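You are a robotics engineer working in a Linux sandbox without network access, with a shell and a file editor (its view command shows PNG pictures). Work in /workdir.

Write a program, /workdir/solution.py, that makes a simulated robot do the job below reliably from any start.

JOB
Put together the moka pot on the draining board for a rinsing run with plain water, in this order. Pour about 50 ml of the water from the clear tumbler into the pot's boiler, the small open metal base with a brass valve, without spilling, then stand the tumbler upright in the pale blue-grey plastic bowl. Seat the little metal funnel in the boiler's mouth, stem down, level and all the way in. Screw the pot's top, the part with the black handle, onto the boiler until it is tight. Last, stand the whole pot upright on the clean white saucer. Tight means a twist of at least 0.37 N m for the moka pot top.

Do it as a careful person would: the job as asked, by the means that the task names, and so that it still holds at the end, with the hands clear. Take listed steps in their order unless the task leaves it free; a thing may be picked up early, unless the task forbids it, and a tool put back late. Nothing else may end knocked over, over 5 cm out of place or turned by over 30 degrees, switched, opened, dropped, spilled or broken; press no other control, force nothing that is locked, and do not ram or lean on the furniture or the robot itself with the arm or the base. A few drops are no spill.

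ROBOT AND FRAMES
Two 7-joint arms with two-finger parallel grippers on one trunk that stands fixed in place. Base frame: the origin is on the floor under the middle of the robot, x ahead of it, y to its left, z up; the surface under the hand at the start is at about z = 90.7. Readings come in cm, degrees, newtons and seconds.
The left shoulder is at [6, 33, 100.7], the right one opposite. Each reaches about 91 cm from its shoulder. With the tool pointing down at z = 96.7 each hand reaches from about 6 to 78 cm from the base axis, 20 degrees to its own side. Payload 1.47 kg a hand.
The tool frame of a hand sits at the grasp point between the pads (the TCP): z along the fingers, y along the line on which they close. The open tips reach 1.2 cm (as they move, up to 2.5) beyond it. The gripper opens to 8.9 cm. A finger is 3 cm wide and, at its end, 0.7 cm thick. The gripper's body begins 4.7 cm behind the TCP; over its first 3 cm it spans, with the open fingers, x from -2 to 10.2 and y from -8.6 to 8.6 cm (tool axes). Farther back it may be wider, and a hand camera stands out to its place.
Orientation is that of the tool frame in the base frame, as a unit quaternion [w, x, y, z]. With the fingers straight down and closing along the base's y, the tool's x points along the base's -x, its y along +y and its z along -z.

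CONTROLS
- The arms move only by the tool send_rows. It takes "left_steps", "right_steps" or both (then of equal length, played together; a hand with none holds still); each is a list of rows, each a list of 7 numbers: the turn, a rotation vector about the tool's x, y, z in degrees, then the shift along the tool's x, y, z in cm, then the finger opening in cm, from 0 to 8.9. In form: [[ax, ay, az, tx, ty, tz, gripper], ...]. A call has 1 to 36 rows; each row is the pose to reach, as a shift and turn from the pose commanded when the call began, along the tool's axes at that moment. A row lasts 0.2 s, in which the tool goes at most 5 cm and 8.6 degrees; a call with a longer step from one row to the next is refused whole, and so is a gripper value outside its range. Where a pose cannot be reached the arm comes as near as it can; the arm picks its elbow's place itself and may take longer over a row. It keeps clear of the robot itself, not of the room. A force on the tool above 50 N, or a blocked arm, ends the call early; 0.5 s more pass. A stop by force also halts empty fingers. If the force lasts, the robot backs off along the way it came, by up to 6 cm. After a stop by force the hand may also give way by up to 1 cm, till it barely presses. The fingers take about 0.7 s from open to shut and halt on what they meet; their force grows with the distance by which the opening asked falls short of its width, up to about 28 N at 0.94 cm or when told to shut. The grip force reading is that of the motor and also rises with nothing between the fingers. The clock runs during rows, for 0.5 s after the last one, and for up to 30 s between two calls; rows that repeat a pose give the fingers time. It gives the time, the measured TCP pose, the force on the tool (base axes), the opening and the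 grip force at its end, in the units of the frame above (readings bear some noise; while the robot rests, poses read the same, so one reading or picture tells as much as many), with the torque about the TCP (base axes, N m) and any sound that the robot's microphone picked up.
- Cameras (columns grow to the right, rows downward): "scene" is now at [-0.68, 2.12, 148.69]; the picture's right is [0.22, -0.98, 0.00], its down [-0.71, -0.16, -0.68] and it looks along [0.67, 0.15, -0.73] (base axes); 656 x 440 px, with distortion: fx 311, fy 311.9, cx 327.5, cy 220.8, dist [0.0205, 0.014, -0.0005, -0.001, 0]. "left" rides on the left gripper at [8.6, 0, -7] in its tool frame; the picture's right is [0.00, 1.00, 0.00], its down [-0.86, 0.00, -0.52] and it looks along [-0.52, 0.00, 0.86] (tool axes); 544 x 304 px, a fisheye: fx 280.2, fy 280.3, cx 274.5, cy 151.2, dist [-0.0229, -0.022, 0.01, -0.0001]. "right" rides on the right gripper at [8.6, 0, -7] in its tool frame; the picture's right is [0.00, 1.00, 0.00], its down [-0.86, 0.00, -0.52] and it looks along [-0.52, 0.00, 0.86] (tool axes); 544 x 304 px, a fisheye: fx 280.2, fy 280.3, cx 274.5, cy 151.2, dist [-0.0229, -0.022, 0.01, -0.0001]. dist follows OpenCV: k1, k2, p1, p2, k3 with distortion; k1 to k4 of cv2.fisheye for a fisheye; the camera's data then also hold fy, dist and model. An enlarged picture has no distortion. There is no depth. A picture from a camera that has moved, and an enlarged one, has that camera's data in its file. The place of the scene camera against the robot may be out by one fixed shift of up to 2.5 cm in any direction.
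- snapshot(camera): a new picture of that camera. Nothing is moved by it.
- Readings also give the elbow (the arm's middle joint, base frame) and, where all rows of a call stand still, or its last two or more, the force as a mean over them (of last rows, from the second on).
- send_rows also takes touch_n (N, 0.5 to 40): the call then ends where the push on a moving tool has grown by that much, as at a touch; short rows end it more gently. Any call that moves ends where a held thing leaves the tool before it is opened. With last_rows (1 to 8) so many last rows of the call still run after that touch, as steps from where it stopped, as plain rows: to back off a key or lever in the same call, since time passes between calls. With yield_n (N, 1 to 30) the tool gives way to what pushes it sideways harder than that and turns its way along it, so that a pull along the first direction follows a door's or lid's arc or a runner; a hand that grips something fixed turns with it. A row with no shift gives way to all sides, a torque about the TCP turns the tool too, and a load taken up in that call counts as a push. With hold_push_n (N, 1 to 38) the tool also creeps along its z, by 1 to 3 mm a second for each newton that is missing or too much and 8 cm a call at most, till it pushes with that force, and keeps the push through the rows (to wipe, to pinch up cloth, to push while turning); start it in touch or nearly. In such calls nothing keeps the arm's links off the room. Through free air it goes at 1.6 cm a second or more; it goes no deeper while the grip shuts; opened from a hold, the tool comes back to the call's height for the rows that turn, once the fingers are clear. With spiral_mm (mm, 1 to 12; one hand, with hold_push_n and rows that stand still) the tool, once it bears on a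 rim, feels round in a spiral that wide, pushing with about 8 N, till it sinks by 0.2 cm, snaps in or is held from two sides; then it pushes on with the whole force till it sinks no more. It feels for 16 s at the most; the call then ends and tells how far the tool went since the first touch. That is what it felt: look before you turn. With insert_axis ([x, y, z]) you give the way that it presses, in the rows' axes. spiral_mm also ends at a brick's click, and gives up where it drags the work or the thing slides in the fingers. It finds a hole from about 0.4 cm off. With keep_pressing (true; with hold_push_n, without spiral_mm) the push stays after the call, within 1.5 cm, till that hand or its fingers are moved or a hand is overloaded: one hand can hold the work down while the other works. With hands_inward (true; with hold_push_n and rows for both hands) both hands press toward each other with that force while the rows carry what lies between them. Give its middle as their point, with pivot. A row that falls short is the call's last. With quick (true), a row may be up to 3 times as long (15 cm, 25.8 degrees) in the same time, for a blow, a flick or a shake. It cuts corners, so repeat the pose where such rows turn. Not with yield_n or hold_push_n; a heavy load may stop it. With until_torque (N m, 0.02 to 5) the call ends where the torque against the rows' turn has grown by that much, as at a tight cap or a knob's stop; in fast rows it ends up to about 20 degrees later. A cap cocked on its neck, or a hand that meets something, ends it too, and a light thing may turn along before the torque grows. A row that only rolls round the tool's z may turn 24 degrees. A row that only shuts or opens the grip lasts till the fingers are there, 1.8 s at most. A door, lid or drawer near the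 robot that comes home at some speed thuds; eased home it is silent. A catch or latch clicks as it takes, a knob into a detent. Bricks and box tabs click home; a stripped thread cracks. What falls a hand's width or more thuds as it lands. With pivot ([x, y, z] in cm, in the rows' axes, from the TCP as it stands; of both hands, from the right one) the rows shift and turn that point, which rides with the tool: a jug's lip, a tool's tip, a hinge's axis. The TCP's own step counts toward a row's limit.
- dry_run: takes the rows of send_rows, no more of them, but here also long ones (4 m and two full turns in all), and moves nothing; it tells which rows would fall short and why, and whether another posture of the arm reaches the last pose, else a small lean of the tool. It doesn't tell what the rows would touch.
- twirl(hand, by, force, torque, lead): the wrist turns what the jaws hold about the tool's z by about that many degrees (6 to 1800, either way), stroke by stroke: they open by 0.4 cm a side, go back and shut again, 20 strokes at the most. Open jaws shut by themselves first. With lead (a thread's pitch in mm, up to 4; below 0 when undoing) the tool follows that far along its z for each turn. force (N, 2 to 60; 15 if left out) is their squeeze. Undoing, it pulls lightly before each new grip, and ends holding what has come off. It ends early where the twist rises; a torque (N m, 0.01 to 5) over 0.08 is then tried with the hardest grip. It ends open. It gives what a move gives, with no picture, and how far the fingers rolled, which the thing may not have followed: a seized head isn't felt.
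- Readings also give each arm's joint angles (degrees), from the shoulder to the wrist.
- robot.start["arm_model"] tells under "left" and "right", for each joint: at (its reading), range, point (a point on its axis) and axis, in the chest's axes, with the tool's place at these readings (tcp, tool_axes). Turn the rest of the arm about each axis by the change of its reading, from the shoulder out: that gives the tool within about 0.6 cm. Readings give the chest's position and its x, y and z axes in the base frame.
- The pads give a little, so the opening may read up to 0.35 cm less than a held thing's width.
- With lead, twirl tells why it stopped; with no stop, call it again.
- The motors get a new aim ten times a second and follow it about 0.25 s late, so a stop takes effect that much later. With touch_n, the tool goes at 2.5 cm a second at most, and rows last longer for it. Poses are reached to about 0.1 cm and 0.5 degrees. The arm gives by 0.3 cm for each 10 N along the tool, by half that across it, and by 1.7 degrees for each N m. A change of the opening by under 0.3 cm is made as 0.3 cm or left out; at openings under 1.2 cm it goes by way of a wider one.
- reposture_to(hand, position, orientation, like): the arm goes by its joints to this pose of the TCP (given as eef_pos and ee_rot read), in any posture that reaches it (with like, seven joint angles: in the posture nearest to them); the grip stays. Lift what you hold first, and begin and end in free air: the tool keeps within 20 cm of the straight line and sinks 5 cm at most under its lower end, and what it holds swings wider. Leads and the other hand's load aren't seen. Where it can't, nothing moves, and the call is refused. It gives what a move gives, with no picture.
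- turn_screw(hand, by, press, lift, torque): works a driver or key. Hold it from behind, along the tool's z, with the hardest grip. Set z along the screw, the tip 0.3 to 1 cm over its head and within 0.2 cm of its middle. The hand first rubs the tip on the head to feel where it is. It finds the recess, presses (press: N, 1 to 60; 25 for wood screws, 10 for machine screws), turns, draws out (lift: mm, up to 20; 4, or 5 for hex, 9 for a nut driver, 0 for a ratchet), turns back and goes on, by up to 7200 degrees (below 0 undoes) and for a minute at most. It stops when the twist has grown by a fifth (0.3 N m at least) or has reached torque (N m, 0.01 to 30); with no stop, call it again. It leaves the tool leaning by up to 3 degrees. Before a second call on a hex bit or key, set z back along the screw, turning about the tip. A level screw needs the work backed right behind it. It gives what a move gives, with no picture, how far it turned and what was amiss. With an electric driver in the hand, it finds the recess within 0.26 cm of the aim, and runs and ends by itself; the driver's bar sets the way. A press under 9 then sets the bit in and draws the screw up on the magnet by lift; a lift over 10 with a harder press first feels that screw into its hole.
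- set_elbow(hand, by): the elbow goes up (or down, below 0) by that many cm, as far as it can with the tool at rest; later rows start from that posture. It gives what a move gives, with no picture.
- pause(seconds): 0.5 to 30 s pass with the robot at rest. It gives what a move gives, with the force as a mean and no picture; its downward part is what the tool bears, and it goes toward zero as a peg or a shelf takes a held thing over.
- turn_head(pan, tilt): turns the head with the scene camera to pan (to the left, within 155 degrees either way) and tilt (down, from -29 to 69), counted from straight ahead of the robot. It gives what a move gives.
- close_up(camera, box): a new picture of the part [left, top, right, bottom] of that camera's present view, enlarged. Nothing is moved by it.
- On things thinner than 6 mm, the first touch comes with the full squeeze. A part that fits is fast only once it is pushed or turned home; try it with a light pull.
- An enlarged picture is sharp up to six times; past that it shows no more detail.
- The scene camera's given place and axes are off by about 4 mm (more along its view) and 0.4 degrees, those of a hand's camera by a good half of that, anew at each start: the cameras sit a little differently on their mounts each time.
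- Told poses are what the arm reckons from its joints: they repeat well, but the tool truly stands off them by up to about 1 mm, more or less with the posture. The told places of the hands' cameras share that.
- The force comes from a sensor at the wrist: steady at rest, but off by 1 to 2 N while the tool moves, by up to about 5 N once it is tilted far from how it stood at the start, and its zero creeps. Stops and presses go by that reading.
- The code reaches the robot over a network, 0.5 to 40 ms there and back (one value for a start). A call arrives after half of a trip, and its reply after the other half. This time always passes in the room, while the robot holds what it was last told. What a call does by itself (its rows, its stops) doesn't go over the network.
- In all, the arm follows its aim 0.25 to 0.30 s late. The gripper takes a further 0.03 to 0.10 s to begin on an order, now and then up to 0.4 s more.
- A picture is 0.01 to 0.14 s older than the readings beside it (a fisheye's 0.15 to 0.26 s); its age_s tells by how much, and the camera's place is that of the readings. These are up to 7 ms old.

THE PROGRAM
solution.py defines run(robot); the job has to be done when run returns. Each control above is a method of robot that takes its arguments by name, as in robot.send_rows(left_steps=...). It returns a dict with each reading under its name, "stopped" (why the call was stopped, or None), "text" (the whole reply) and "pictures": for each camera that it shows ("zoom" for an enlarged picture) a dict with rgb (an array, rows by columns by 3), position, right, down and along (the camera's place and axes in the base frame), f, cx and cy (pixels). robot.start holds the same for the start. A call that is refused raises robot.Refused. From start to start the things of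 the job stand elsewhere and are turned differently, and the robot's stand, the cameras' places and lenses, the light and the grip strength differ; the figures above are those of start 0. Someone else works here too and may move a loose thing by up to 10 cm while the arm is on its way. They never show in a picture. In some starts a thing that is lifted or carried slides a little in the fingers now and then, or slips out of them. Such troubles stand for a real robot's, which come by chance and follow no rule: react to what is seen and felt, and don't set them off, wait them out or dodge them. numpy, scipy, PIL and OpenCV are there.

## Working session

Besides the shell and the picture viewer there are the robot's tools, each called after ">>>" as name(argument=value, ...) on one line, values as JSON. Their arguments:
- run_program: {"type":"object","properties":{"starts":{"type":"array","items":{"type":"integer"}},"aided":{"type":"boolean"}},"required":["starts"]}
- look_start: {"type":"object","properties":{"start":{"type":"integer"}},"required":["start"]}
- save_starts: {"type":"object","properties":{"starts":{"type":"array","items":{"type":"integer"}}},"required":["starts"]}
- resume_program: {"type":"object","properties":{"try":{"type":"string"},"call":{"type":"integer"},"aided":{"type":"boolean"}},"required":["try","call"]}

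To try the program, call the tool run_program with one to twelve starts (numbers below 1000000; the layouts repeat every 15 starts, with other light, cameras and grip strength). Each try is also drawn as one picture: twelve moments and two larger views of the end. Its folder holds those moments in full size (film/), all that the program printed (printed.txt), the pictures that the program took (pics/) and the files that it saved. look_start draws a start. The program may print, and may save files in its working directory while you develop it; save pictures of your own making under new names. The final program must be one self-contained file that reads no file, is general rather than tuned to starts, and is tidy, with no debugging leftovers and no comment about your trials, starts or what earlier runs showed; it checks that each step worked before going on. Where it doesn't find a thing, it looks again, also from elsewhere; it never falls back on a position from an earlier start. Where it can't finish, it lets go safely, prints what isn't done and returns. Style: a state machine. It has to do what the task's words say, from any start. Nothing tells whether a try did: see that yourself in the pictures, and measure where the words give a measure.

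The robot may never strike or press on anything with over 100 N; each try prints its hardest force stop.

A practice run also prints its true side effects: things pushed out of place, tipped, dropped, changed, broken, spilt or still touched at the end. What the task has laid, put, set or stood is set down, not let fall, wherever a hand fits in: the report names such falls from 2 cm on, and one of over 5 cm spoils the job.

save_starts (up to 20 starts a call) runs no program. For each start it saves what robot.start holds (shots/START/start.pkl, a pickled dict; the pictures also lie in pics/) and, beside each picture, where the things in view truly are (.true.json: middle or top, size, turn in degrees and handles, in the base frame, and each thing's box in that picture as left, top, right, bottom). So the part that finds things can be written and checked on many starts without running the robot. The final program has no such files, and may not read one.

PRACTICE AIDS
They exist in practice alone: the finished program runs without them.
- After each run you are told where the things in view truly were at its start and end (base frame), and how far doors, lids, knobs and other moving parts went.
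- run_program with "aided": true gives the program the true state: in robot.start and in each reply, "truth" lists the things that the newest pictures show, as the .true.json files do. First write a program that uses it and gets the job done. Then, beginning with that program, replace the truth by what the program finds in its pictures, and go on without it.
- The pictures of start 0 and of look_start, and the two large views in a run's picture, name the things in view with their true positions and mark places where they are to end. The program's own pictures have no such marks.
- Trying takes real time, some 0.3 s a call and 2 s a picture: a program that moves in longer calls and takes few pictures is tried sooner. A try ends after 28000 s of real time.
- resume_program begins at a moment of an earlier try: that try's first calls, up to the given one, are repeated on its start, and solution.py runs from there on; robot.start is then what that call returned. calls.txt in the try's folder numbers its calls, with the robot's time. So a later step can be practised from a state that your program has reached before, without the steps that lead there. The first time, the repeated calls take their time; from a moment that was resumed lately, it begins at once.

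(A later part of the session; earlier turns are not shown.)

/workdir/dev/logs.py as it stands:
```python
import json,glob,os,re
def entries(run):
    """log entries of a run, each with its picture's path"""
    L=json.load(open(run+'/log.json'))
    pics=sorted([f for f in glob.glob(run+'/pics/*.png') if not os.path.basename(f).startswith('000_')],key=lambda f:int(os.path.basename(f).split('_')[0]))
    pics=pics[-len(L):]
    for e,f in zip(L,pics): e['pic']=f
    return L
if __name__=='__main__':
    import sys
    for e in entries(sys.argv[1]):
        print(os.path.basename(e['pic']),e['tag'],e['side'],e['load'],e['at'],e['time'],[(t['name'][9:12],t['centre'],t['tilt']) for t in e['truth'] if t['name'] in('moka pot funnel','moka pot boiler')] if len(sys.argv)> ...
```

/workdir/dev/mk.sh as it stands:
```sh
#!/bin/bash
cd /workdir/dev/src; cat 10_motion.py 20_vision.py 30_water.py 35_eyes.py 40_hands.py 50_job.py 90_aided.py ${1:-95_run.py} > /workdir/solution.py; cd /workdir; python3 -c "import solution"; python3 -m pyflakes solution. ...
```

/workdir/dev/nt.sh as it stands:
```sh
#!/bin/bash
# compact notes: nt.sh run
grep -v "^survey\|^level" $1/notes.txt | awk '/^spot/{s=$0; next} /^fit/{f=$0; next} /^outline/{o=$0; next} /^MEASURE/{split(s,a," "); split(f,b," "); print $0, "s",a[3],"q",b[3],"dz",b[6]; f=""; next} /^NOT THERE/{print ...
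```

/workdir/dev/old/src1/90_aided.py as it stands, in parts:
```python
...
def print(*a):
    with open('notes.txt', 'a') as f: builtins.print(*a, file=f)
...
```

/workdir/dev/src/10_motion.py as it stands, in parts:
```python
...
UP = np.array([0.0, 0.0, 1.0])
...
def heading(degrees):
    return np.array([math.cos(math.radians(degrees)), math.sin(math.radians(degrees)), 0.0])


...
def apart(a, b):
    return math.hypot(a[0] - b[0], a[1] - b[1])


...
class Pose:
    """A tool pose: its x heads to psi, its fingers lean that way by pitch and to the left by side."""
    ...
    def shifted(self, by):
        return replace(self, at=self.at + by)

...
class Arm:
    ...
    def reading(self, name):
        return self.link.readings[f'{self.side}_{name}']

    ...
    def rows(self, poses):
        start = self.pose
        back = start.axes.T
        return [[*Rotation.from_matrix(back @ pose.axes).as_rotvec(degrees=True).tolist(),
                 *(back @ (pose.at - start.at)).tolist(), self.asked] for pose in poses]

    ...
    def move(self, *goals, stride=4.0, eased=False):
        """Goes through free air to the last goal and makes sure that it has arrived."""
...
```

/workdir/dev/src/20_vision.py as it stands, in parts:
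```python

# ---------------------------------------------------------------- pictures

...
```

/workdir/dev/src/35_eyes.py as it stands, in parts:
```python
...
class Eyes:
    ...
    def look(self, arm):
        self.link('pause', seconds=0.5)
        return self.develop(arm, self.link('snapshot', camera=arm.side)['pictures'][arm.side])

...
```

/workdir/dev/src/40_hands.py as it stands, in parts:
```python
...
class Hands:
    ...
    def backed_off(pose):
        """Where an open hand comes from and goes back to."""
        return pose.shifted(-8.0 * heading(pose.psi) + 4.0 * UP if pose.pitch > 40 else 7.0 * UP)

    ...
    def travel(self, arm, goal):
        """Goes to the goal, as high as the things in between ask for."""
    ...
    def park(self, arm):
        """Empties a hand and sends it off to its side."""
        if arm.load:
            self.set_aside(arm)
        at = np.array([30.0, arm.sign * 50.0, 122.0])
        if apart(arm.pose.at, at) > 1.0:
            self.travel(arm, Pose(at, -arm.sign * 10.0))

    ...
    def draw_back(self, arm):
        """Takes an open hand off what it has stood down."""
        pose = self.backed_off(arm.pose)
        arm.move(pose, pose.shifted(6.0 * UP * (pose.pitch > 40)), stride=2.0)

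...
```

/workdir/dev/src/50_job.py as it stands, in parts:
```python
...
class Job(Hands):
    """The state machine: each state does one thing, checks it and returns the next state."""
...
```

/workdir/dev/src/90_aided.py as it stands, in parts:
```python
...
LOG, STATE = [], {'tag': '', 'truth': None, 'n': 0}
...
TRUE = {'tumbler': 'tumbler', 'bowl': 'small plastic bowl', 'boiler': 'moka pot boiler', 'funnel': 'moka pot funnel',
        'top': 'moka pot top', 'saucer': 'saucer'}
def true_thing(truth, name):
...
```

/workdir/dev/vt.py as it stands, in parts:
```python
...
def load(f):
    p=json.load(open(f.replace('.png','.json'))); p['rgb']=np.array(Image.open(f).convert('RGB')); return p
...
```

```bash
cd /workdir; grep -n "FROM_SIDE\|SIDE_" dev/old/src2/*.py | head; for s in 60 63 64 65 68 71; do echo "--- $s"; bash dev/nt.sh runs/026_start$s 130 | awk '/== pour/{p=1} /== stow|TROUBLE/{p=0} p' | grep "HAND\|POUR" | cut -c1-75; done; echo; grep -h "HAND poured" runs/024_start*/notes.txt | cut -c1-75; cat dev/cj.py
```

```text
dev/old/src2/40_job.py:17:FROM_SIDE = Hold(3.6, WIDE, 0.0, 7.45)
dev/old/src2/40_job.py:18:SIDE_PITCH, SIDE_SHORT = 60.0, 1.5
dev/old/src2/40_job.py:70:        return Pose(thing.foot + FROM_SIDE.height * UP - SIDE_SHORT * heading(psi), psi, SIDE_PITCH)
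dev/old/src2/40_job.py:371:        self.close_on(arm, tumbler, grasp, FROM_SIDE)
--- 60
HAND ready tumbler [0.10 0.03 -0.33] tilt 50 exp 51 w 7.68 t 117.70 call 85
HAND poured tumbler [0.08 -0.04 -0.29] tilt 50 exp 51 w 7.68 t 126.80 call 
POUR -70 full 83.9 first 50.8 last 74.0 poured 46.2 lag 0.0 None
--- 63
HAND ready tumbler [0.00 0.08 -0.20] tilt 47 exp 48 w 7.59 t 112.70 call 82
HAND poured tumbler [0.09 0.06 0.01] tilt 41 exp 47 w 7.59 t 121.70 call 86
POUR -110 full 101.0 first 47.4 last 69.3 poured 21.8 lag 0.2 None
HAND ready tumbler [-0.05 0.03 -0.21] tilt 52 exp 52 w 7.57 t 146.50 call 1
HAND poured tumbler [0.02 -0.01 -0.18] tilt 51 exp 52 w 7.57 t 155.50 call 
POUR -20 full 101.0 first 51.8 last 67.5 poured 40.8 lag 2.4 None
HAND ready tumbler [-0.07 0.08 -0.15] tilt 55 exp 56 w 7.57 t 177.60 call 1
HAND poured tumbler [-0.08 0.11 -0.14] tilt 55 exp 56 w 7.57 t 186.60 call 
POUR -70 full 101.0 first 56.1 last 69.7 poured 49.6 lag 2.5 None
--- 64
HAND ready tumbler [0.16 0.02 -0.03] tilt 43 exp 46 w 7.60 t 110.50 call 80
HAND poured tumbler [0.15 -0.03 -0.01] tilt 43 exp 46 w 7.60 t 119.50 call 
POUR -80 full 108.4 first 45.9 last 67.5 poured 35.1 lag 5.4 None
HAND ready tumbler [0.17 -0.02 -0.03] tilt 50 exp 53 w 7.60 t 138.20 call 9
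HAND poured tumbler [0.17 -0.05 0.02] tilt 50 exp 53 w 7.60 t 147.20 call 1
POUR -80 full 108.4 first 53.1 last 70.9 poured 51.3 lag 5.1 None
--- 65
HAND ready tumbler [-0.13 0.03 -0.25] tilt 49 exp 49 w 7.56 t 113.20 call 8
HAND poured tumbler [-0.14 0.08 -0.14] tilt 48 exp 50 w 7.56 t 122.20 call 
POUR -70 full 90.1 first 49.5 last 72.2 poured 44.0 lag 3.6 None
HAND ready tumbler [-0.08 0.01 -0.13] tilt 57 exp 60 w 7.56 t 143.00 call 1
HAND poured tumbler [-0.01 0.10 -0.09] tilt 56 exp 60 w 7.56 t 152.00 call 
POUR -70 full 90.1 first 59.7 last 73.8 poured 47.9 lag 4.2 None
--- 68
HAND ready tumbler [0.00 -0.05 -0.12] tilt 44 exp 46 w 7.68 t 111.00 call 7
HAND poured tumbler [-0.04 -0.08 -0.10] tilt 44 exp 47 w 7.68 t 120.10 call
POUR 0 full 104.9 first 46.6 last 68.3 poured 40.4 lag 1.6 None
HAND ready tumbler [-0.10 -0.09 -0.17] tilt 54 exp 55 w 7.65 t 141.50 call 
HAND poured tumbler [0.09 -0.03 0.00] tilt 50 exp 55 w 7.65 t 150.60 call 1
POUR 0 full 104.9 first 55.0 last 68.0 poured 45.3 lag 0.0 None
--- 71
HAND ready tumbler [0.05 -0.10 -0.12] tilt 50 exp 53 w 7.68 t 110.30 call 7
HAND poured tumbler [0.01 -0.06 -0.11] tilt 50 exp 52 w 7.68 t 119.30 call 
POUR -60 full 75.3 first 52.6 last 76.7 poured 42.6 lag 4.3 None
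HAND ready tumbler [0.06 -0.06 -0.09] tilt 60 exp 63 w 7.68 t 140.30 call 9
HAND poured tumbler [0.05 -0.02 -0.06] tilt 60 exp 63 w 7.68 t 149.30 call 
POUR -60 full 75.3 first 63.4 last 79.0 poured 52.1 lag 3.6 None

HAND poured tumbler [0.13 -0.04 0.10] tilt 47 expected 47 w 7.40 t 115.50 c
HAND poured tumbler [0.06 0.01 -0.03] tilt 51 expected 52 w 7.35 t 149.70 c
HAND poured tumbler [0.01 -0.07 0.10] tilt 49 expected 49 w 7.35 t 121.50 c
HAND poured tumbler [0.08 0.02 0.14] tilt 48 expected 48 w 7.41 t 120.80 ca
HAND poured tumbler [0.12 -0.13 0.04] tilt 48 expected 49 w 7.31 t 117.40 c
HAND poured tumbler [0.08 -0.07 0.08] tilt 47 expected 48 w 7.36 t 116.00 c
HAND poured tumbler [0.12 0.05 0.10] tilt 51 expected 51 w 7.39 t 120.80 ca
HAND poured tumbler [0.03 -0.01 -0.00] tilt 51 expected 51 w 7.40 t 143.70 
HAND poured tumbler [-0.00 -0.00 0.11] tilt 50 expected 50 w 7.39 t 119.70 
HAND poured tumbler [0.55 -0.00 0.66] tilt 46 expected 49 w 7.28 t 124.90 c
HAND poured tumbler [0.08 0.03 0.07] tilt 52 expected 53 w 7.48 t 143.30 ca
import sys,json,numpy as np
sys.path.insert(0,'/workdir/dev')
exec(open('/workdir/dev/src/10_motion.py').read())
run,t0,t1=sys.argv[1],float(sys.argv[2]),float(sys.argv[3]); side=sys.argv[4]
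for l in open(run+'/calls.jsonl'):
    r=json.loads(l)
    if 'time_s' not in r or not t0<=r['time_s']<=t1 or side+'_eef_pos' not in r: continue
    p=Pose.of(r[side+'_eef_pos'],Rotation.from_quat(np.roll(r[side+'_ee_rot'],-1)).as_matrix(),0)
    print(r['n'],r['time_s'],r['c'][:5],r[side+'_eef_pos'],'%.0f %.1f %.1f'%(p.psi,p.pitch,p.side),'w',r[side+'_opening'],'g',r[side+'_grip_force'],'F',r[side+'_contact_force'],*(['el',r[side+'_elbow']] if len(sys.argv)>5 else []),{k:v for k,v in r['o'].items() if k!='seconds'} or '',(r.get('stopped') or '')[:40])
```

```bash
cd /workdir; python3 dev/cj.py runs/026_start70 86 162 left e | grep -v "snaps\|pause" | cut -c1-150 | awk 'NR%2==0 || /stopp/'; python3 dev/cj.py runs/026_start70 383 420 left e | grep -v "snaps\|pause" | cut -c1-150 | awk '!s[$4$5]++'
```

```text
60 87.0 send_ [48.0, 17.82, 96.0] -60 61.6 -0.3 w 8.87 g 0.0 F [0.3, 0.4, 0.4] el [7.89, 60.63, 111.69]  
62 88.5 send_ [48.09, 17.8, 96.1] -60 62.5 -0.3 w 8.87 g 0.0 F [0.1, 0.2, 0.3] el [8.0, 60.7, 111.42]  
65 91.3 send_ [48.07, 17.86, 97.58] -60 62.4 -0.3 w 7.69 g 25.2 F [0.0, 0.2, -3.1] el [7.41, 60.79, 111.3]  
71 99.0 send_ [48.06, 17.85, 97.56] -60 62.4 -0.3 w 7.69 g 25.7 F [0.2, 0.5, -3.2] el [7.41, 60.79, 111.3]  
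73 103.0 send_ [37.67, 9.98, 106.07] -80 62.6 -0.4 w 7.69 g 25.8 F [0.3, 0.3, -3.1] el [9.52, 62.11, 106.11]  
75 107.5 send_ [37.5, 10.86, 102.14] -80 11.7 -0.0 w 7.69 g 25.2 F [-0.1, 0.6, -3.0] el [13.51, 51.41, 122.88]  
79 110.6 send_ [37.37, 10.9, 100.22] -80 12.3 -0.3 w 7.69 g 25.6 F [-0.3, 0.3, -3.2] el [13.31, 51.69, 122.71]  
84 120.4 send_ [37.43, 10.84, 100.2] -80 11.8 -0.3 w 7.69 g 25.1 F [-0.1, 0.3, -3.1] el [13.5, 51.5, 122.69]  
93 134.5 send_ [37.58, 9.92, 106.1] -80 62.2 -0.1 w 7.63 g 25.3 F [0.0, 0.3, -2.7] el [9.38, 62.0, 106.5]  
95 138.3 send_ [48.21, 17.79, 98.61] -81 62.6 0.4 w 7.63 g 25.3 F [0.5, 0.3, -2.9] el [11.29, 62.29, 101.6]  
97 139.8 send_ [48.24, 17.81, 98.47] -81 62.6 -0.4 w 7.63 g 25.1 F [0.3, 0.6, -2.6] el [11.19, 62.31, 101.59]  
101 142.7 send_ [48.21, 17.84, 98.5] -81 62.4 -0.1 w 7.63 g 25.3 F [0.3, 0.4, -2.9] el [11.2, 62.31, 101.61]  
103 144.8 send_ [48.29, 17.86, 98.02] -81 62.0 0.7 w 7.63 g 25.5 F [0.2, 0.9, -2.7] el [11.2, 62.27, 101.7] {'touch_n': 2.0} stopped in row 8 (left ha
107 146.9 send_ [48.35, 17.91, 103.15] -81 62.9 -0.4 w 7.63 g 25.0 F [0.1, 0.1, -3.2] el [11.91, 62.09, 103.0]  
109 148.4 send_ [48.33, 17.81, 103.0] -81 62.9 0.1 w 7.63 g 25.5 F [0.5, 0.6, -2.4] el [11.9, 62.09, 102.99]  
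111 150.7 send_ [48.3, 17.8, 98.56] -81 62.1 -0.1 w 7.63 g 24.4 F [0.1, 0.1, -2.5] el [11.29, 62.29, 102.01]  
113 152.2 send_ [48.17, 17.73, 98.53] -81 62.5 -0.4 w 7.63 g 25.3 F [-0.1, 0.6, -2.4] el [11.31, 62.3, 101.79]  
117 155.0 send_ [48.28, 17.92, 98.44] -81 62.4 -0.4 w 7.63 g 25.5 F [0.2, 0.5, -2.3] el [11.39, 62.3, 101.71]  
120 159.6 send_ [48.19, 17.77, 97.03] -81 61.6 0.8 w 7.63 g 24.8 F [0.0, 0.5, -2.8] el [11.09, 62.29, 101.89] {'touch_n': 2.0} stopped in row 17 (left
296 388.8 send_ [30.04, 49.99, 121.93] -10 0.1 0.2 w 8.87 g 0.1 F [0.0, 0.5, 0.6] el [5.41, 58.0, 116.81]  
297 393.1 send_ [38.12, 11.55, 111.48] -50 78.9 0.1 w 8.87 g 0.1 F [0.4, 0.7, 1.2] el [9.21, 62.49, 97.9]  stopped in row 15 (left hand): the arm w
301 394.4 send_ [38.13, 11.55, 111.47] -50 78.9 0.1 w 8.87 g 0.0 F [0.3, 0.6, 1.2] el [9.19, 62.51, 97.81]  
302 396.6 send_ [32.94, 17.67, 121.48] -50 78.8 0.0 w 8.87 g 0.0 F [0.6, 0.6, 0.7] el [-1.0, 61.89, 101.0]  
303 397.5 send_ [32.93, 17.65, 121.46] -50 78.9 0.1 w 8.87 g 0.1 F [0.7, 0.5, 0.9] el [-1.0, 61.89, 101.0]  
304 400.9 send_ [29.89, 49.98, 122.05] -10 0.1 0.1 w 8.87 g 0.1 F [0.2, 0.4, 1.2] el [-2.52, 52.1, 121.9]  
305 401.9 send_ [30.08, 50.08, 121.9] -10 0.0 -0.5 w 8.87 g 0.0 F [-0.1, 0.8, 0.6] el [-2.2, 52.3, 121.8]  
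306 402.6 send_ [30.03, 49.97, 122.04] -10 -0.0 0.2 w 8.87 g 0.1 F [-0.1, 0.4, 0.7] el [-2.2, 52.32, 121.91]  
307 403.8 send_ [30.03, 49.98, 122.03] -10 -0.0 0.2 w 8.87 g 0.1 F [0.0, 0.4, 0.8] el [-2.2, 52.29, 121.79]  
309 409.6 send_ [39.06, 7.42, 109.9] -55 88.4 1.4 w 8.87 g 0.0 F [0.4, 0.6, 1.1] el [13.28, 61.79, 101.9]  stopped in row 16 (left hand): the arm w
313 410.9 send_ [39.06, 7.43, 109.9] -55 88.4 1.4 w 8.87 g 0.0 F [0.3, 0.6, 1.2] el [13.28, 61.79, 101.9]  
314 413.1 send_ [34.47, 14.01, 119.95] -55 88.3 1.2 w 8.87 g 0.1 F [0.1, 0.8, 1.1] el [-4.99, 55.49, 116.8]  
315 414.1 send_ [34.44, 14.0, 119.92] -55 88.5 1.2 w 8.87 g 0.0 F [0.3, 0.6, 1.2] el [-4.91, 55.61, 116.69]  
316 417.3 send_ [30.71, 44.29, 121.56] -17 14.1 0.3 w 8.87 g 0.1 F [-0.2, 0.6, 1.0] el [4.19, 34.8, 130.41]  
320 418.4 send_ [30.71, 44.28, 121.57] -17 14.1 0.5 w 8.87 g 0.0 F [-0.1, 0.3, 1.3] el [4.18, 34.71, 130.4]  
```

```bash
cd /workdir; python3 - <<'E'
import json,glob
for r in sorted(glob.glob('runs/026_*')):
    lo={'left':(999,),'right':(999,)}
    for l in open(r+'/calls.jsonl'):
        c=json.loads(l)
        for s in lo:
            if s+'_elbow' in c and c[s+'_elbow'][2]<lo[s][0]: lo[s]=(c[s+'_elbow'][2],c[s+'_elbow'][:2],c['time_s'],c[s+'_joint angles'])
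    print(r[-2:],lo['left'],lo['right'][:3])
import pickle
d=pickle.load(open(sorted(glob.glob('shots/*/start.pkl'))[0],'rb'))
print(json.dumps(d['arm_model']['left']))
E
grep -n "dry_run" -r dev/*.py dev/old | head -5
```

```text
60 (103.91, [-2.3, 61.4], 85.7, [63.7, -85.6, -79.5, 137.3, -32.8, 48.5, -55.4]) (110.8, [33.81, -36.5], 281.2)
61 (100.91, [-12.32, 56.5], 78.0, [42.2, -92.1, -75.8, 144.8, -27.7, 63.1, -61.0]) (111.39, [-0.81, -6.12], 323.3)
62 (109.01, [-9.6, 57.01], 114.9, [46.7, -75.9, -77.0, 142.4, -14.0, 53.1, -72.2]) (118.8, [9.19, -9.61], 37.2)
63 (108.49, [-15.07, 13.4], 443.3, [145.9, 80.3, -123.3, 169.6, 146.2, 80.5, -93.9]) (117.61, [3.1, -8.57], 422.7)
64 (117.72, [16.71, 55.01], 176.8, [103.8, -52.4, -102.0, 110.6, 13.0, 51.5, -97.4]) (117.51, [0.6, -9.02], 381.7)
65 (121.1, [26.6, 26.29], 190.4, [26.9, 38.7, -40.3, 39.9, 25.3, 106.3, -9.5]) (117.89, [28.5, -23.81], 471.1)
66 (110.0, [-9.7, 56.5], 80.6, [46.2, -74.9, -70.5, 155.9, -8.2, 49.0, -72.9]) (115.19, [13.29, -8.09], 452.5)
67 (100.4, [-15.2, 53.9], 79.8, [34.7, -93.4, -73.8, 155.2, -26.4, 61.1, -59.1]) (114.91, [29.6, -21.72], 352.2)
68 (113.69, [17.39, 57.17], 490.3, [105.0, -68.0, -64.6, 172.7, 8.3, -46.4, -63.4]) (114.8, [24.79, -14.69], 306.6)
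69 (108.79, [19.6, 7.81], 239.9, [62.0, 64.1, -1.4, 24.4, 118.7, -95.8, -88.9]) (120.21, [12.49, -11.51], 36.6)
70 (97.81, [9.19, 62.51], 394.4, [87.0, -100.2, -63.6, 164.8, -108.1, 35.9, 40.0]) (120.2, [-0.71, -11.59], 98.2)
71 (107.78, [-6.6, 59.0], 79.3, [53.8, -77.9, -79.9, 131.7, -17.7, 57.8, -71.1]) (114.9, [11.8, -7.49], 417.9)
{"at": [50.13, -22.76, -7.26, 81.95, -3.23, 120.53, -138.17], "range": [[-175.0, 175.0], [-116.0, 118.0], [-175.0, 175.0], [-3.0, 181.0], [-175.0, 175.0], [-95.0, 178.0], [-175.0, 175.0]], "point": [[6.0, 33.0, 0.0], [6.0, 33.0, 0.0], [-1.27, 41.7, 27.02], [2.32, 38.44, 29.03], [21.66, 21.75, 53.13], [21.66, 21.75, 53.13], [27.34, 16.68, 43.44]], "axis": [[0.0, 0.0, -1.0], [0.7675, 0.6411, 0.0], [0.248, -0.2969, -0.9221], [0.6866, 0.7254, -0.0489], [-0.642, 0.5733, -0.5091], [0.6663, 0.7457, -0.0005], [-0.0007, 0.0012, 1.0]], "slides": [false, false, false, false, false, false, false], "tcp": [27.35, 16.66, 28.46], "tool_axes": [[-1.0, -0.0009, -0.0007], [-0.0009, 1.0, -0.0012], [0.0007, -0.0012, -1.0]]}
```

```bash
cd /workdir/dev; cat > src/x1.py <<'E'


def run(robot):
    job = Job(robot); STATE['job'] = job
    arm = job.left
    def truth():
        return job.link('snapshot', camera='left')['truth']
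    T = robot.start['truth']
    T = T if isinstance(T, list) else sum(T.values(), [])
    for n in TRUE:
        t = true_thing(T, n)
        if t: job.things[n] = t
    job.park(job.right)
    for pitch in (60.0, 65.0):
        foot = job.things['tumbler'].foot
        psi = -70
        g = lambda short: Pose(foot + 3.7 * UP - short * heading(psi), psi, pitch)
        job.travel(arm, job.backed_off(g(1.5)).shifted(6 * UP))
        print('elbow', arm.reading('elbow'), arm.reading('joint angles'))
        r = job.link('set_elbow', hand='left', by=30.0)
        print(r['text'][:300].replace('\n', ' | '))
        print('elbow', arm.reading('elbow'), arm.reading('joint angles'), r['time_s'])
        if pitch == 60:
            r = job.link('dry_run', left_steps=arm.rows([job.backed_off(g(1.5)), g(1.5)]))
            print({k: v for k, v in r.items() if k != 'pictures'})
            r = job.link('dry_run', left_steps=arm.rows([g(1.5), g(-30), g(-60)]))
            print({k: v for k, v in r.items() if k != 'pictures'})
        arm.move(job.backed_off(g(1.5)), g(1.5), stride=2)
        print('elbow', arm.reading('elbow'), arm.reading('joint angles'))
        for short in np.arange(1.25, -0.8, -0.25):
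            arm.move(g(short), stride=0.2)
            t = true_thing(truth(), 'tumbler')
            print(pitch, short, np.round(t.foot - foot, 2), arm.reading('contact_force'))
            if apart(t.foot, foot) > 0.3: break
        job.things['tumbler'] = t
        job.draw_back(arm)
E
bash mk.sh x1.py
```

```text
(no output)
```

>>> run_program(starts=[70], aided=true)

```text
start 70: the program ran to its end; ended at 38 s after 36 calls; force stops 0; side effects: none; picture: runs/027_start70/film.png
truly, at the start (base frame, cm): tumbler middle [48.5, 17.0, 95.0], turned 75.0 degrees; moka pot boiler middle [38.5, 5.3, 93.3], turned 48.0 degrees; moka pot funnel middle [39.4, -14.8, 93.2], turned -138.0 degrees; moka boiler top [38.5, 5.3, 90.9], turned 48.0 degrees; saucer middle [48.8, -28.6, 91.7], turned 165.0 degrees; moka pot lid middle [50.7, -11.9, 98.3], turned to -0.0 degrees (shut 0.0, open 110.0); moka pot top middle [50.7, -13.2, 94.1], turned -90.0 degrees; thirteenth curtain ring middle [23.2, 28.8, 83.7], slid to -0.0 (shut 0.0, open 55.2)
truly, at the end (base frame, cm): tumbler middle [48.8, 16.3, 95.0], turned 72.0 degrees; moka pot boiler middle [38.5, 5.3, 93.3], turned 48.0 degrees; moka pot funnel middle [39.4, -14.8, 93.2], turned -138.0 degrees; moka boiler top [38.5, 5.3, 90.9], turned 48.0 degrees; saucer middle [48.8, -28.6, 91.7], turned 165.0 degrees; small plastic bowl middle [68.1, 9.3, 94.3], turned 164.0 degrees; twelfth curtain ring middle [23.2, 33.9, 83.7], slid to 0.0 (shut 0.0, open 50.9); eleventh curtain ring middle [23.2, 38.5, 83.7], slid to -0.0 (shut 0.0, open 47.1); moka pot lid middle [50.7, -11.9, 98.3], turned to -0.0 degrees (shut 0.0, open 110.0); tenth curtain ring middle [23.2, 46.7, 83.8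], slid to -0.0 (shut 0.0, open 39.7); dishwasher power key middle [25.4, 15.8, 72.9], slid to -0.0 (shut 0.0, open 0.2); moka pot top middle [50.7, -13.2, 94.1], turned -90.0 degrees; worn scouring pad middle [57.2, -58.5, 92.6]; ninth curtain ring middle [23.2, 52.4, 83.8], slid to 0.0 (shut 0.0, open 34.8); mug middle [56.5, -71.5, 96.7], turned -55.0 degrees
truly, parts that move: moka pot lid turns from 0 (shut) to 110 (open) degrees: -0 at the start, -0 to -0 on the way, -0 at the end; thirteenth curtain ring slides from 0 (shut) to 552 (open) mm: -0 at the start, -0 to -0 on the way, -0 at the end; twelfth curtain ring slides from 0 (shut) to 509 (open) mm: 0 at the start, 0 to 0 on the way, 0 at the end; eleventh curtain ring slides from 0 (shut) to 471 (open) mm: -0 at the start, -0 to -0 on the way, -0 at the end; tenth curtain ring slides from 0 (shut) to 397 (open) mm: -0 at the start, -0 to -0 on the way, -0 at the end; dishwasher power key slides from 0 (shut) to 2 (open) mm: -0 at the start, -0 to -0 on the way, -0 at the end; ninth curtain ring slides from 0 (shut) to 348 (open) mm: 0 at the start, 0 to 0 on the way, 0 at the end
], 'yaw': 164.0, 'tilt': 0, 'foot_top_z': [90.4, 98.1]}, {'name': 'twelfth curtain ring', 'centre': [23.2, 33.9, 83.7], 'handles': [[23.2, 33.9, 83.7]], 'moves': 'slides', 'axis': [0.0, 1.0, 0.0], 'now': 0.0, 'shut_open': [0.0, 50.9]}, {'name': 'eleventh curtain ring', 'centre': [23.2, 38.5, 83.7], 'handles': [[23.2, 38.5, 83.7]], 'moves': 'slides', 'axis': [0.0, 1.0, 0.0], 'now': -0.0, 'shut_open': [0.0, 47.1]}, {'name': 'tenth curtain ring', 'centre': [23.2, 46.7, 83.8], 'handles': [[23.2, 46.7, 83.8]], 'moves': 'slides', 'axis': [0.0, 1.0, 0.0], 'now': -0.0, 'shut_open': [0.0, 39.7]}, {'name': 'dishwasher power key', 'centre':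 [25.4, 15.8, 72.9], 'handles': [[25.2, 15.8, 72.9]], 'moves': 'slides', 'axis': [1.0, 0.0, 0.0], 'now': -0.0, 'shut_open': [0.0, 0.2]}, {'name': 'moka pot lid', 'centre': [50.7, -11.9, 98.3], 'handles': [[50.7, -11.9, 99.9]], 'moves': 'turns', 'axis': [1.0, 0.0, 0.0], 'pivot': [50.7, -15.8, 97.7], 'now': -0.0, 'shut_open': [0.0, 110.0]}, {'name': 'ninth curtain ring', 'centre': [23.2, 52.4, 83.8], 'handles': [[23.2, 52.4, 83.8]], 'moves': 'slides', 'axis': [0.0, 1.0, 0.0], 'now': 0.0, 'shut_open': [0.0, 34.8]}, {'name': 'moka pot top', 'centre': [50.7, -13.2, 94.1], 'size': [9.8, 7.0, 6.9], 'yaw': -90.0, 'tilt': 0, 'foot_top_z': [90.6, 97.6]}, {'name': 'worn scouring pad', 'centre': [57.2, -58.5, 92.6], 'corners': [[62.2, -60.9, 92.8], [61.1, -54.1, 92.6], [52.2, -56.0, 92.7], [53.7, -63.1, 92.6]], 'top_z': 93.1}, {'name': 'sink plug', 'centre': [43.0, 53.0, 73.3], 'size': [6.6, 6.4, 2.8], 'yaw': -90.0, 'tilt': 1, 'foot_top_z': [71.8, 74.8]}]}
elbow [7.0, 34.5, 130.41] [17.2, -8.5, -19.1, 145.4, 78.5, 54.8, -129.1]
60.0 1.25 [0. 0. 0.] [-0.1, 1.8, 0.0]
60.0 1.0 [ 0.1 -0.2  0. ] [0.0, 0.2, 0.2]
60.0 0.75 [ 0.2 -0.4  0. ] [0.0, 1.7, 1.2]
elbow [-0.49, 36.4, 129.6] [9.3, -22.7, -26.1, 143.6, 62.3, 67.9, -116.9]
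time_s: 25.8 | left_eef_pos: [45.49, 25.57, 104.12] | left_ee_rot: [0.309, 0.69, -0.484, 0.442] | left_contact_force: [0.0, 0.4, 0.1] | left_torque: [-0.01, 0.06, -0.03] | left_opening: 8.87 | left_grip_force: 0.0 | left_joint angles: [9.3, -22.7, -26.0, 143.5, 62.3, 67.9, -116.9] | left_elbow: [-0.49, 36.4, 129.6]
elbow [-0.49, 36.4, 129.6] [9.3, -22.7, -26.0, 143.5, 62.3, 67.9, -116.9] 25.8
elbow [8.08, 34.39, 130.42] [18.0, -6.5, -21.5, 145.5, 83.3, 59.0, -134.4]
65.0 1.25 [0. 0. 0.] [0.1, 0.3, 0.3]
65.0 1.0 [0. 0. 0.] [0.2, 0.8, 0.2]
65.0 0.75 [ 0.   -0.1   0.05] [-0.1, 1.3, -0.5]
65.0 0.5 [ 0.1 -0.3  0. ] [0.3, 0.6, 0.3]
```

```bash
cd /workdir; cut -c1-700 runs/027_start70/printed.txt | head -7
```

```text
elbow [-3.0, 47.5, 125.1] [44.2, -40.5, -52.3, 145.4, 35.8, 49.1, -96.5]
time_s: 11.4 | left_eef_pos: [45.24, 25.91, 104.15] | left_ee_rot: [0.286, 0.709, -0.498, 0.41] | left_contact_force: [0.2, 0.2, 0.5] | left_torque: [0.05, 0.08, -0.04] | left_opening: 8.87 | left_grip_force: 0.1 | left_joint angles: [8.0, -24.1, -23.3, 142.6, 57.2, 66.1, -112.1] | left_elbow: [-1.2, 36.08, 129.4] | 
elbow [-1.2, 36.08, 129.4] [8.0, -24.1, -23.3, 142.6, 57.2, 66.1, -112.1] 11.4
{'stopped': None, 'text': 'every row is in reach', 'every row is in reach': '', 'truth': [{'name': 'tumbler', 'centre': [48.5, 17.0, 95.0], 'size': [8.0, 7.8, 9.2], 'yaw': 75.0, 'tilt': 0, 'foot_top_z': [90.4, 99.7]}, {'name': 'moka pot boiler', 'centre': [38.5, 5.3, 93.3], 'size': [6.9, 7.0, 5.5], 'yaw': 48.0, 'tilt': 0, 'foot_top_z': [90.5, 96.0]}, {'name': 'moka pot funnel', 'centre': [39.4, -14.8, 93.2], 'size': [4.7, 4.5, 5.1], 'yaw': -138.0, 'tilt': 0, 'foot_top_z': [90.6, 95.7]}, {'name': 'moka boiler', 'top': [38.5, 5.3, 90.9], 'size': [4.6, 4.6], 'yaw': 48.0}, {'name': 'saucer', 'centre': [48.8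, -28.6, 91.7], 'size': [15.0, 14.8, 2.0], 'yaw': 165.0, 'tilt': 0, 'foot_top_z': [90.7, 9
{'stopped': None, 'text': 'left hand would fall short: row 3 (row 3: the arm is stretched; short by 7.8 cm and 0.0 degrees; no clear posture reaches the last pose from here)', 'left hand would fall short': 'row 3 (row 3: the arm is stretched; short by 7.8 cm and 0.0 degrees; no clear posture reaches the last pose from here)', 'truth': [{'name': 'tumbler', 'centre': [48.5, 17.0, 95.0], 'size': [8.0, 7.8, 9.2], 'yaw': 75.0, 'tilt': 0, 'foot_top_z': [90.4, 99.7]}, {'name': 'moka pot boiler', 'centre': [38.5, 5.3, 93.3], 'size': [6.9, 7.0, 5.5], 'yaw': 48.0, 'tilt': 0, 'foot_top_z': [90.5, 96.0]}, {'name': 'moka pot funnel', 'centre': [39.4, -14.8, 93.2], 'size': [4.7, 4.5, 5.1], 'yaw': -138.0, 
elbow [7.0, 34.5, 130.41] [17.2, -8.5, -19.1, 145.4, 78.5, 54.8, -129.1]
60.0 1.25 [0. 0. 0.] [-0.1, 1.8, 0.0]
```

```bash
cd /workdir; cat dev/lay.py; bash dev/nt.sh runs/026_start62 130 | awk '/== take_funnel/{p=1} p' | head -40; echo; bash dev/nt.sh runs/026_start65 130 | awk '/== take_funnel/{p=1} /== take_top/{p=0} p' | head -60
```

```text
import json,glob,math,numpy as np
names={'tumbler':'tumbler','moka pot boiler':'boiler','moka pot funnel':'funnel','moka pot lid':'top','saucer':'saucer','small plastic bowl':'bowl','suds bowl':'bowl','mesh basket':'basket'}
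def layout(i):
    T={}
    for f in glob.glob('/workdir/shots/%d/pics/*.true.json'%i):
        for t in json.load(open(f))['things']:
            if t['name'] in names: T[names[t['name']]]=t.get('centre',t.get('top'))
    return T
if __name__=='__main__':
    for i in range(15):
        T=layout(i); s='%2d '%i
        for n in ('tumbler','bowl','boiler','funnel','top','saucer','basket'):
            if n in T:
                x,y,_=T[n]; s+='%s(%4.1f,%5.1f) L%2.0f R%2.0f | '%(n[:3],x,y,math.hypot(x-6,y-33),math.hypot(x-6,y+33))
            else: s+=n[:3]+' '*20+' | '
        print(s)
== take_funnel 267.30
MEASURE funnel right [-0.04 0.09 -0.01]  s 0.98 q 0.96 dz -0.01]
HAND lifted funnel [-0.06 -0.01 0.01] tilt 0 exp 0 w 4.68 t 287.80 call 225
== seat_funnel 287.80
MEASURE boiler right [-0.03 0.09 -0.02]  s 0.85 q 0.87 dz -0.08]
held funnel q [0.53 0.54] low [-0.06 0.10 0.04] turn [-0.21 -0.16 -0.00]
HAND hover funnel [-0.02 0.08 0.04] tilt 0 exp 0 w 4.68 t 302.00 call 241
  poke [0.00 0.00 0.00] [0.07 0.03 1.80]
     press [0.05 0.05 1.72] [-0.37 0.01 1.94]
  poke [-0.08 0.02 0.00] [-0.06 0.01 1.69]
     press [-0.05 0.02 1.69] [-0.14 -0.19 2.24]
  poke [-0.12 -0.08 0.00] [-0.11 -0.12 1.58]
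     press [-0.07 -0.11 1.29] [-0.08 -0.12 0.23]
funnel down [-0.08 -0.11 1.29]
== press_funnel 323.90
MEASURE base right [-0.36 0.09 -0.02]  s 0.72 q 0.32 dz 0.09]
flange 1.26
TROUBLE the funnel does not lie flush on the boiler
== recover 337.30
== take_funnel 340.20
MEASURE funnel right [-0.17 0.40 0.36]  s 0.81 q 0.43 dz 0.31]
NOT THERE funnel [0.17 -0.40 -0.36] spot funnel 0.69 [0.88 0.88] outline funnel 0.51
TROUBLE the funnel has been moved
== recover 348.00
== look_round 356.70
== take_funnel 376.40
MEASURE funnel right [-0.18 0.38 0.36]  s 0.80 q 0.41 dz 0.35]
NOT THERE funnel [0.18 -0.38 -0.36] spot funnel 0.67 [1.00 0.76] outline funnel 0.53
TROUBLE the funnel has been moved
== recover 392.80
== look_round 402.60
== take_funnel 420.80
MEASURE funnel right [-0.16 0.41 0.36]  s 0.80 q 0.40 dz 0.32]
NOT THERE funnel [0.16 -0.41 -0.36] spot funnel 0.71 [0.88 0.76] outline funnel 0.51
TROUBLE the funnel has been moved
== recover 437.40
== look_round 445.00
== take_funnel 463.10
MEASURE funnel right [-0.12 0.42 0.36]  s 0.81 q 0.42 dz 0.45]
TROUBLE the fingers met 0.7 cm, not the funnel

== take_funnel 232.80
MEASURE funnel right [-0.08 0.05 -0.01]  s 0.99 q 0.96 dz 0.05]
HAND lifted funnel [-0.05 0.01 -0.00] tilt 0 exp 0 w 4.76 t 252.80 call 190
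== seat_funnel 252.80
MEASURE boiler right [-0.09 0.11 -0.06]  s 0.86 q 0.90 dz -0.06]
held funnel q [0.61 0.40] low [0.00 0.02 0.04] turn [0.54 0.06 -0.00]
HAND hover funnel [-0.01 0.07 0.02] tilt 0 exp 0 w 4.76 t 262.80 call 202
  poke [0.00 0.00 0.00] [-0.03 -0.02 1.80]
     press [0.01 -0.00 1.73] [0.66 -0.09 1.74]
  poke [0.12 -0.02 0.00] [0.13 -0.01 1.83]
     press [0.12 0.01 1.82] [-0.17 -0.33 2.28]
  poke [0.08 -0.10 0.00] [0.13 -0.10 1.82]
     press [0.12 -0.09 1.81] [-0.07 -0.22 2.30]
  poke [0.06 -0.18 0.00] [0.03 -0.20 1.86]
     press [0.02 -0.20 1.82] [0.18 1.04 2.17]
  poke [0.02 -0.10 0.00] [0.01 -0.12 1.76]
     press [0.03 -0.07 1.68] [0.36 0.81 2.20]
  poke [0.06 0.10 0.00] [0.09 0.10 1.91]
     press [0.05 0.10 1.83] [-0.22 -0.76 2.20]
  poke [0.22 -0.06 0.00] [0.20 -0.07 1.86]
     press [0.19 -0.06 1.84] [-0.30 -1.01 2.40]
  poke [0.16 -0.18 0.00] [0.18 -0.25 1.86]
     press [0.18 -0.21 1.85] [0.01 -0.89 2.47]
  poke [0.12 -0.30 0.00] [0.08 -0.35 1.83]
     press [0.08 -0.31 1.80] [0.04 0.86 2.14]
  poke [0.10 -0.18 0.00] [0.15 -0.11 1.82]
     press [0.14 -0.11 1.80] [-0.26 0.12 2.45]
  poke [-0.06 -0.12 0.00] [-0.05 -0.16 1.76]
     press [-0.04 -0.15 1.75] [0.16 -0.32 2.31]
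  poke [0.08 -0.20 0.00] [0.02 -0.27 1.76]
     press [0.07 -0.22 1.74] [-0.07 0.31 2.34]
  poke [-0.10 -0.04 0.00] [-0.09 -0.03 1.81]
     press [-0.08 -0.02 1.80] [-0.18 -0.34 2.55]
  poke [-0.14 -0.12 0.00] [-0.16 -0.14 1.82]
     press [-0.12 -0.12 1.79] [0.62 -0.26 2.36]
  poke [0.18 -0.22 0.00] [0.15 -0.24 1.84]
     press [0.14 -0.22 1.83] [-0.34 -0.68 2.89]
  poke [-0.06 -0.26 0.00] [-0.05 -0.28 1.80]
     press [-0.04 -0.24 1.74] [0.51 0.49 2.31]
TROUBLE the funnel does not go into the boiler's mouth
== recover 346.70
== take_funnel 350.30
== seat_funnel 350.30
MEASURE boiler right [-0.07 0.05 -0.06]  s 0.88 q 0.93 dz -0.07]
held funnel q [0.61 0.58] low [-0.11 0.02 0.04] turn [0.78 2.73 0.01]
HAND hover funnel [0.04 0.06 0.05] tilt 0 exp 0 w 4.76 t 361.60 call 287
  poke [0.00 0.00 0.00] [-0.04 -0.01 1.80]
     press [-0.02 0.01 1.77] [0.45 -0.16 2.05]
  poke [0.10 -0.02 0.00] [0.11 -0.01 1.84]
     press [0.11 0.01 1.83] [-0.04 -0.82 2.12]
  poke [0.08 -0.10 0.00] [0.09 -0.11 1.83]
     press [0.08 -0.09 1.82] [-0.15 -0.40 2.12]
  poke [0.06 -0.20 0.00] [0.06 -0.19 1.90]
     press [0.05 -0.22 1.87] [0.23 1.02 2.13]
  poke [-0.02 -0.12 0.00] [-0.02 -0.14 1.79]
     press [-0.01 -0.12 1.77] [0.11 -0.07 2.08]
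  poke [0.16 -0.16 0.00] [0.16 -0.15 1.88]
     press [0.16 -0.13 1.87] [-0.71 -0.26 2.33]
  poke [0.06 -0.20 0.00] [0.08 -0.25 1.84]
     press [0.07 -0.23 1.82] [0.16 -0.61 2.46]
```

```bash
cd /workdir; for r in runs/026_* runs/025_* runs/024_*; do echo "${r:5:3}_${r: -2} pokes $(grep -c '  poke' $r/notes.txt) $(grep -h 'funnel down\|^flange' $r/notes.txt | tr '\n' ' ') $(grep -h 'HAND hover funnel' $r/notes.txt | head -1 | cut -c19-50) $(grep -h 'MEASURE boiler right' $r/notes.txt | head -1| cut -c21-42)"; done; python3 - <<'E'
exec(open('/workdir/dev/vt.py').read())
ims=[]
for e in entries('/workdir/runs/026_start62'):
    if 320<e['time']<348 and e['side']=='right':
        T={t['name']:t for t in e['truth'] or []}
        print(e['tag'],e['kind'],e['time'],[(k[9:],T[k]['centre'],T[k]['tilt']) for k in ('moka pot funnel','moka pot boiler') if k in T])
        if e['kind']=='close_up': ims.append(np.array(Image.open(e['pic']).convert('RGB').resize((450,450))))
Image.fromarray(np.hstack(ims)).save('/tmp/a.png')
E
```

```text
026_60 pokes 1 funnel down [-0.00 -0.04 0.74] flange 0.03  [0.05 -0.02 0.01] tilt 1 expecte  [0.05 -0.08 -0.06] No
026_61 pokes 3 funnel down [-0.15 0.03 0.77] flange 0.07  [0.05 0.04 0.05] tilt 1 expected  [-0.02 0.11 -0.07] No
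026_62 pokes 3 funnel down [-0.08 -0.11 1.29] flange 1.26  [-0.02 0.08 0.04] tilt 0 expecte  [-0.03 0.09 -0.02] No
026_63 pokes 1 funnel down [-0.01 0.03 0.72] flange -0.02  [0.08 0.02 0.08] tilt 1 expected  [-0.03 -0.08 -0.02] N
026_64 pokes 5 funnel down [-0.10 0.03 0.75] flange -0.04  [-0.08 0.10 0.18] tilt 0 expecte  [0.07 0.06 0.04] None
026_65 pokes 28 funnel down [0.08 -0.09 0.93] flange 0.03  [-0.01 0.07 0.02] tilt 0 expecte  [-0.09 0.11 -0.06] No
026_66 pokes 11 funnel down [-0.07 -0.09 1.19] flange -0.05  [0.05 0.02 0.02] tilt 1 expected  [-0.04 -0.03 0.04] No
026_67 pokes 1 funnel down [-0.01 -0.02 0.22] flange -0.01  [-0.05 0.02 0.04] tilt 0 expecte  [-0.03 0.05 -0.01] No
026_68 pokes 5 funnel down [-0.08 -0.06 0.96] flange -0.11  [0.04 -0.02 -0.31] tilt 0 expect  [-0.02 0.03 -0.02] No
026_69 pokes 0   
026_70 pokes 1 funnel down [-0.00 -0.04 0.70] flange -0.03  [-0.14 0.12 0.09] tilt 1 expecte  [-0.07 0.11 0.00] Non
026_71 pokes 12 funnel down [-0.12 0.04 0.93] flange 0.08  [-0.02 0.04 0.14] tilt 1 expecte  [-0.09 0.03 -0.05] No
025_49 pokes 1 funnel down [-0.02 -0.03 0.58] flange -0.03  [-0.03 0.12 0.10] tilt 1 expecte  [0.10 0.10 0.04] None
025_58 pokes 1 funnel down [0.03 -0.01 1.02] flange -0.01  [-0.07 0.00 0.10] tilt 1 expecte  [0.09 0.07 0.05] None
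024_46 pokes 4 funnel down [0.22 -0.08 0.36] flange [0.02 0.05 0.06]    [-0.05 0.17 -0.07] No
024_47 pokes 1 funnel down [0.05 0.07 0.34] flange [0.01 0.02 -0.06]    [-0.01 -0.04 -0.01] N
024_48 pokes 1 funnel down [0.00 0.01 0.30] flange [0.04 0.05 0.02]    [-0.04 0.05 -0.02] No
024_49 pokes 1 funnel down [0.00 -0.04 0.27] flange [0.04 -0.04 -0.05]    [0.09 0.08 0.04] None
024_50 pokes 1 funnel down [-0.08 0.01 0.40] flange [-0.02 -0.01 0.04]    [0.02 0.06 -0.06] Non
024_51 pokes 1 funnel down [-0.00 -0.01 0.22] flange [-0.01 -0.01 -0.05]    [0.01 0.03 0.04] None
024_52 pokes 4 funnel down [0.08 -0.00 0.36] flange [-0.00 0.00 -0.03]    [0.09 0.09 -0.01] Non
024_53 pokes 9 funnel down [-0.03 0.16 0.33] flange [0.08 0.02 -0.01]    [-0.05 -0.04 -0.02] N
024_54 pokes 0   
024_55 pokes 14 funnel down [-0.08 -0.02 0.21] flange [-0.01 0.01 -0.06]    [0.07 0.01 0.01] None
024_58 pokes 0    [0.13 0.16 0.04] None
024_59 pokes 1 funnel down [0.01 0.04 0.28] flange [0.03 -0.04 -0.07]    [0.01 -0.03 0.02] Non
sight base snapshot 326.3 [('funnel', [42.6, 5.2, 94.6], 13), ('boiler', [42.3, 5.3, 93.3], 0)]
sight base close_up 326.3 []
pressed snapshot 337.3 [('funnel', [42.6, 5.2, 94.6], 13), ('boiler', [42.3, 5.3, 93.3], 0)]
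trouble snapshot 337.3 [('funnel', [42.6, 5.2, 94.6], 13), ('boiler', [42.3, 5.3, 93.3], 0)]
sight funnel snapshot 344.3 [('funnel', [42.6, 5.2, 94.6], 13), ('boiler', [42.3, 5.3, 93.3], 0)]
sight funnel close_up 344.3 []
```

View /tmp/a.png

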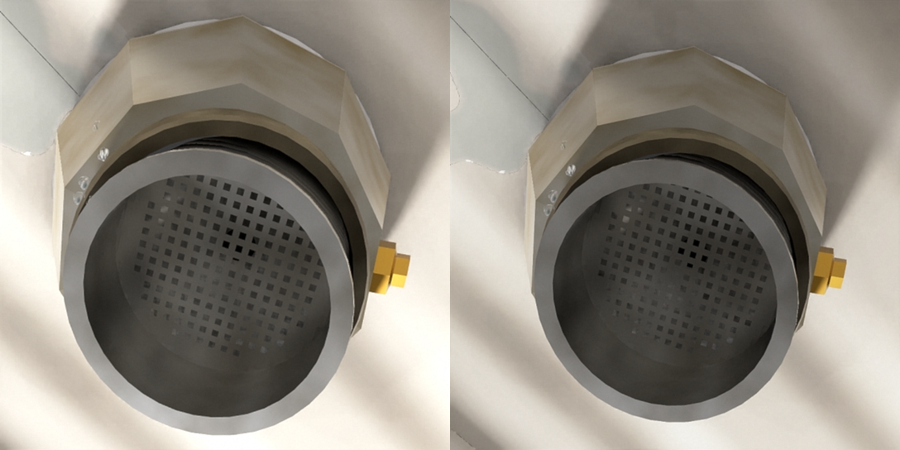

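```bash
cd /workdir; grep -ln "spiral" dev/*.py dev/old/* dev/old/*/* 2>/dev/null; grep -l "spiral" runs/*/solution.py | head; grep -h "spiral" runs/*/solution.py | sort | uniq -c | cut -c1-220; grep -h -i "spiral\|felt\|gave up" runs/0[01]*/printed.txt | cut -c1-260 | head -12
```

```text
runs/017_start0/solution.py
      1         print([l for l in rep['text'].split('\n') if not l.startswith(('left', 'right_', 'chest', 'head'))]); f('spiral'); fun()
      1         rep = b.note(robot.send_rows(right_steps=[[0, 0, 0, 0, 0, 0, 4.2]] * 3, hold_push_n=5, spiral_mm=3))
spiral 198.4 [0.03 0.02 0.96] [-0.07, -0.1, 0.31] [0.03, 0.0, 0.01] 4.44
spiral 205.5 [ 0.1  -0.05  0.36] [-0.25, -0.25, 0.49] [0.05, -0.04, 0.01] 4.44
```

```bash
cd /workdir; cut -c1-330 runs/017_start0/printed.txt | grep -v "^truly" | head -40; cat dev/r1.py | head -30; grep -n "call\|funnel" runs/026_start65/notes.txt | grep "HAND" | head -4; sed -n '196,204p' runs/026_start65/calls.txt | cut -c1-100
```

```text
push 0 182.4 [0.   0.19 1.89] [-0.19, -0.21, -0.06] [0.01, -0.03, 0.01] 4.52
push 1 184.1 [0.   0.17 1.8 ] [-0.16, -0.12, -0.11] [0.02, -0.01, 0.02] 4.52
push 2 185.9 [-0.01  0.2   1.7 ] [0.17, -0.58, 2.35] [0.07, -0.04, 0.01] 4.52
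push 3 187.6 [-0.01  0.2   1.7 ] [0.04, -1.1, 4.3] [0.06, 0.01, 0.02] 4.52
push 4 189.4 [-0.03  0.18  1.62] [-0.18, -1.79, 5.34] [0.06, 0.0, 0.01] 4.52
push 5 191.1 [-0.02  0.18  1.6 ] [-0.23, -2.18, 6.74] [-0.01, -0.05, 0.03] 4.48
      [('boiler', [42.8, 10.3, 93.3], 0), ('funnel', [42.9, 10.5, 95.4], 2)]
['time_s: 197.4', "right joints allow a turn about the tool's z of: [180.0, -200.0]", 'the right tool went since the first touch: [0.16, 0.0, -0.65]', 'stopped in row 3 (right hand): it sank and bears again, or is held from two sides; the commanded pose is now the measured one']
spiral 198.4 [0.03 0.02 0.96] [-0.07, -0.1, 0.31] [0.03, 0.0, 0.01] 4.44
      [('boiler', [42.7, 10.3, 93.3], 0), ('funnel', [42.4, 10.3, 95.1], 10)]
['time_s: 204.5', "right joints allow a turn about the tool's z of: [180.0, -190.0]", 'the right tool went since the first touch: [-0.01, 0.05, -1.21]', 'stopped in row 3 (right hand): it sank and bears again, or is held from two sides; the commanded pose is now the measured one']
spiral 205.5 [ 0.1  -0.05  0.36] [-0.25, -0.25, 0.49] [0.05, -0.04, 0.01] 4.44
      [('boiler', [42.8, 10.2, 93.3], 0), ('funnel', [42.5, 10.2, 94.5], 9)]

def run(robot):
    rep = robot.snapshot(camera='scene'); robot.start.update(robot.pause(seconds=.5))
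    robot.start.setdefault('arm_model', {'left': {'point': [[6, 33, 0]]}, 'right': {'point': [[6, -33, 0]]}})
    job = Job(robot); arm = job.right
    for n in TRUE:
        t = true_thing(rep['truth'], n)
        if t: job.things[n] = t
    job.things['boiler'] = Thing('boiler', np.array([42.83, 10.25, 90.55]))
    job.things['funnel'] = Thing('funnel', np.array([42.83, 10.25, 94.15]))
    job.things.setdefault('top', Thing('top', np.array([61., 3.1, 90.55]), -90))
    job.things.setdefault('saucer', Thing('saucer', np.array([45.9, -13.5, 90.65])))
    print(job.things)
    arm.grip(0); arm.load = Load('funnel', np.array([0, 0, 6.9]), np.array([0, 0, -1.]))
    job.seat = Pose(np.array([42.85 + .03, 10.26 - .16, 98.05]), arm.pose.psi)
    job.run('sink_funnel')
28:HAND lifted tumbler [0.00 -0.02 -0.07] tilt 0 expected 0 w 7.59 t 93.20 call 69
33:HAND ready tumbler [-0.13 0.03 -0.25] tilt 49 expected 49 w 7.56 t 113.20 call 81
36:HAND poured tumbler [-0.14 0.08 -0.14] tilt 48 expected 50 w 7.56 t 122.20 call 85
44:HAND ready tumbler [-0.08 0.01 -0.13] tilt 57 expected 60 w 7.56 t 143.00 call 101
196 258.4 s send_rows
197 259.2 s send_rows
198 260.5 s send_rows
199 261.5 s pause
200 261.6 s snapshot
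201 262.8 s send_rows
202 262.8 s snapshot
203 263.8 s send_rows
204 264.8 s pause
```

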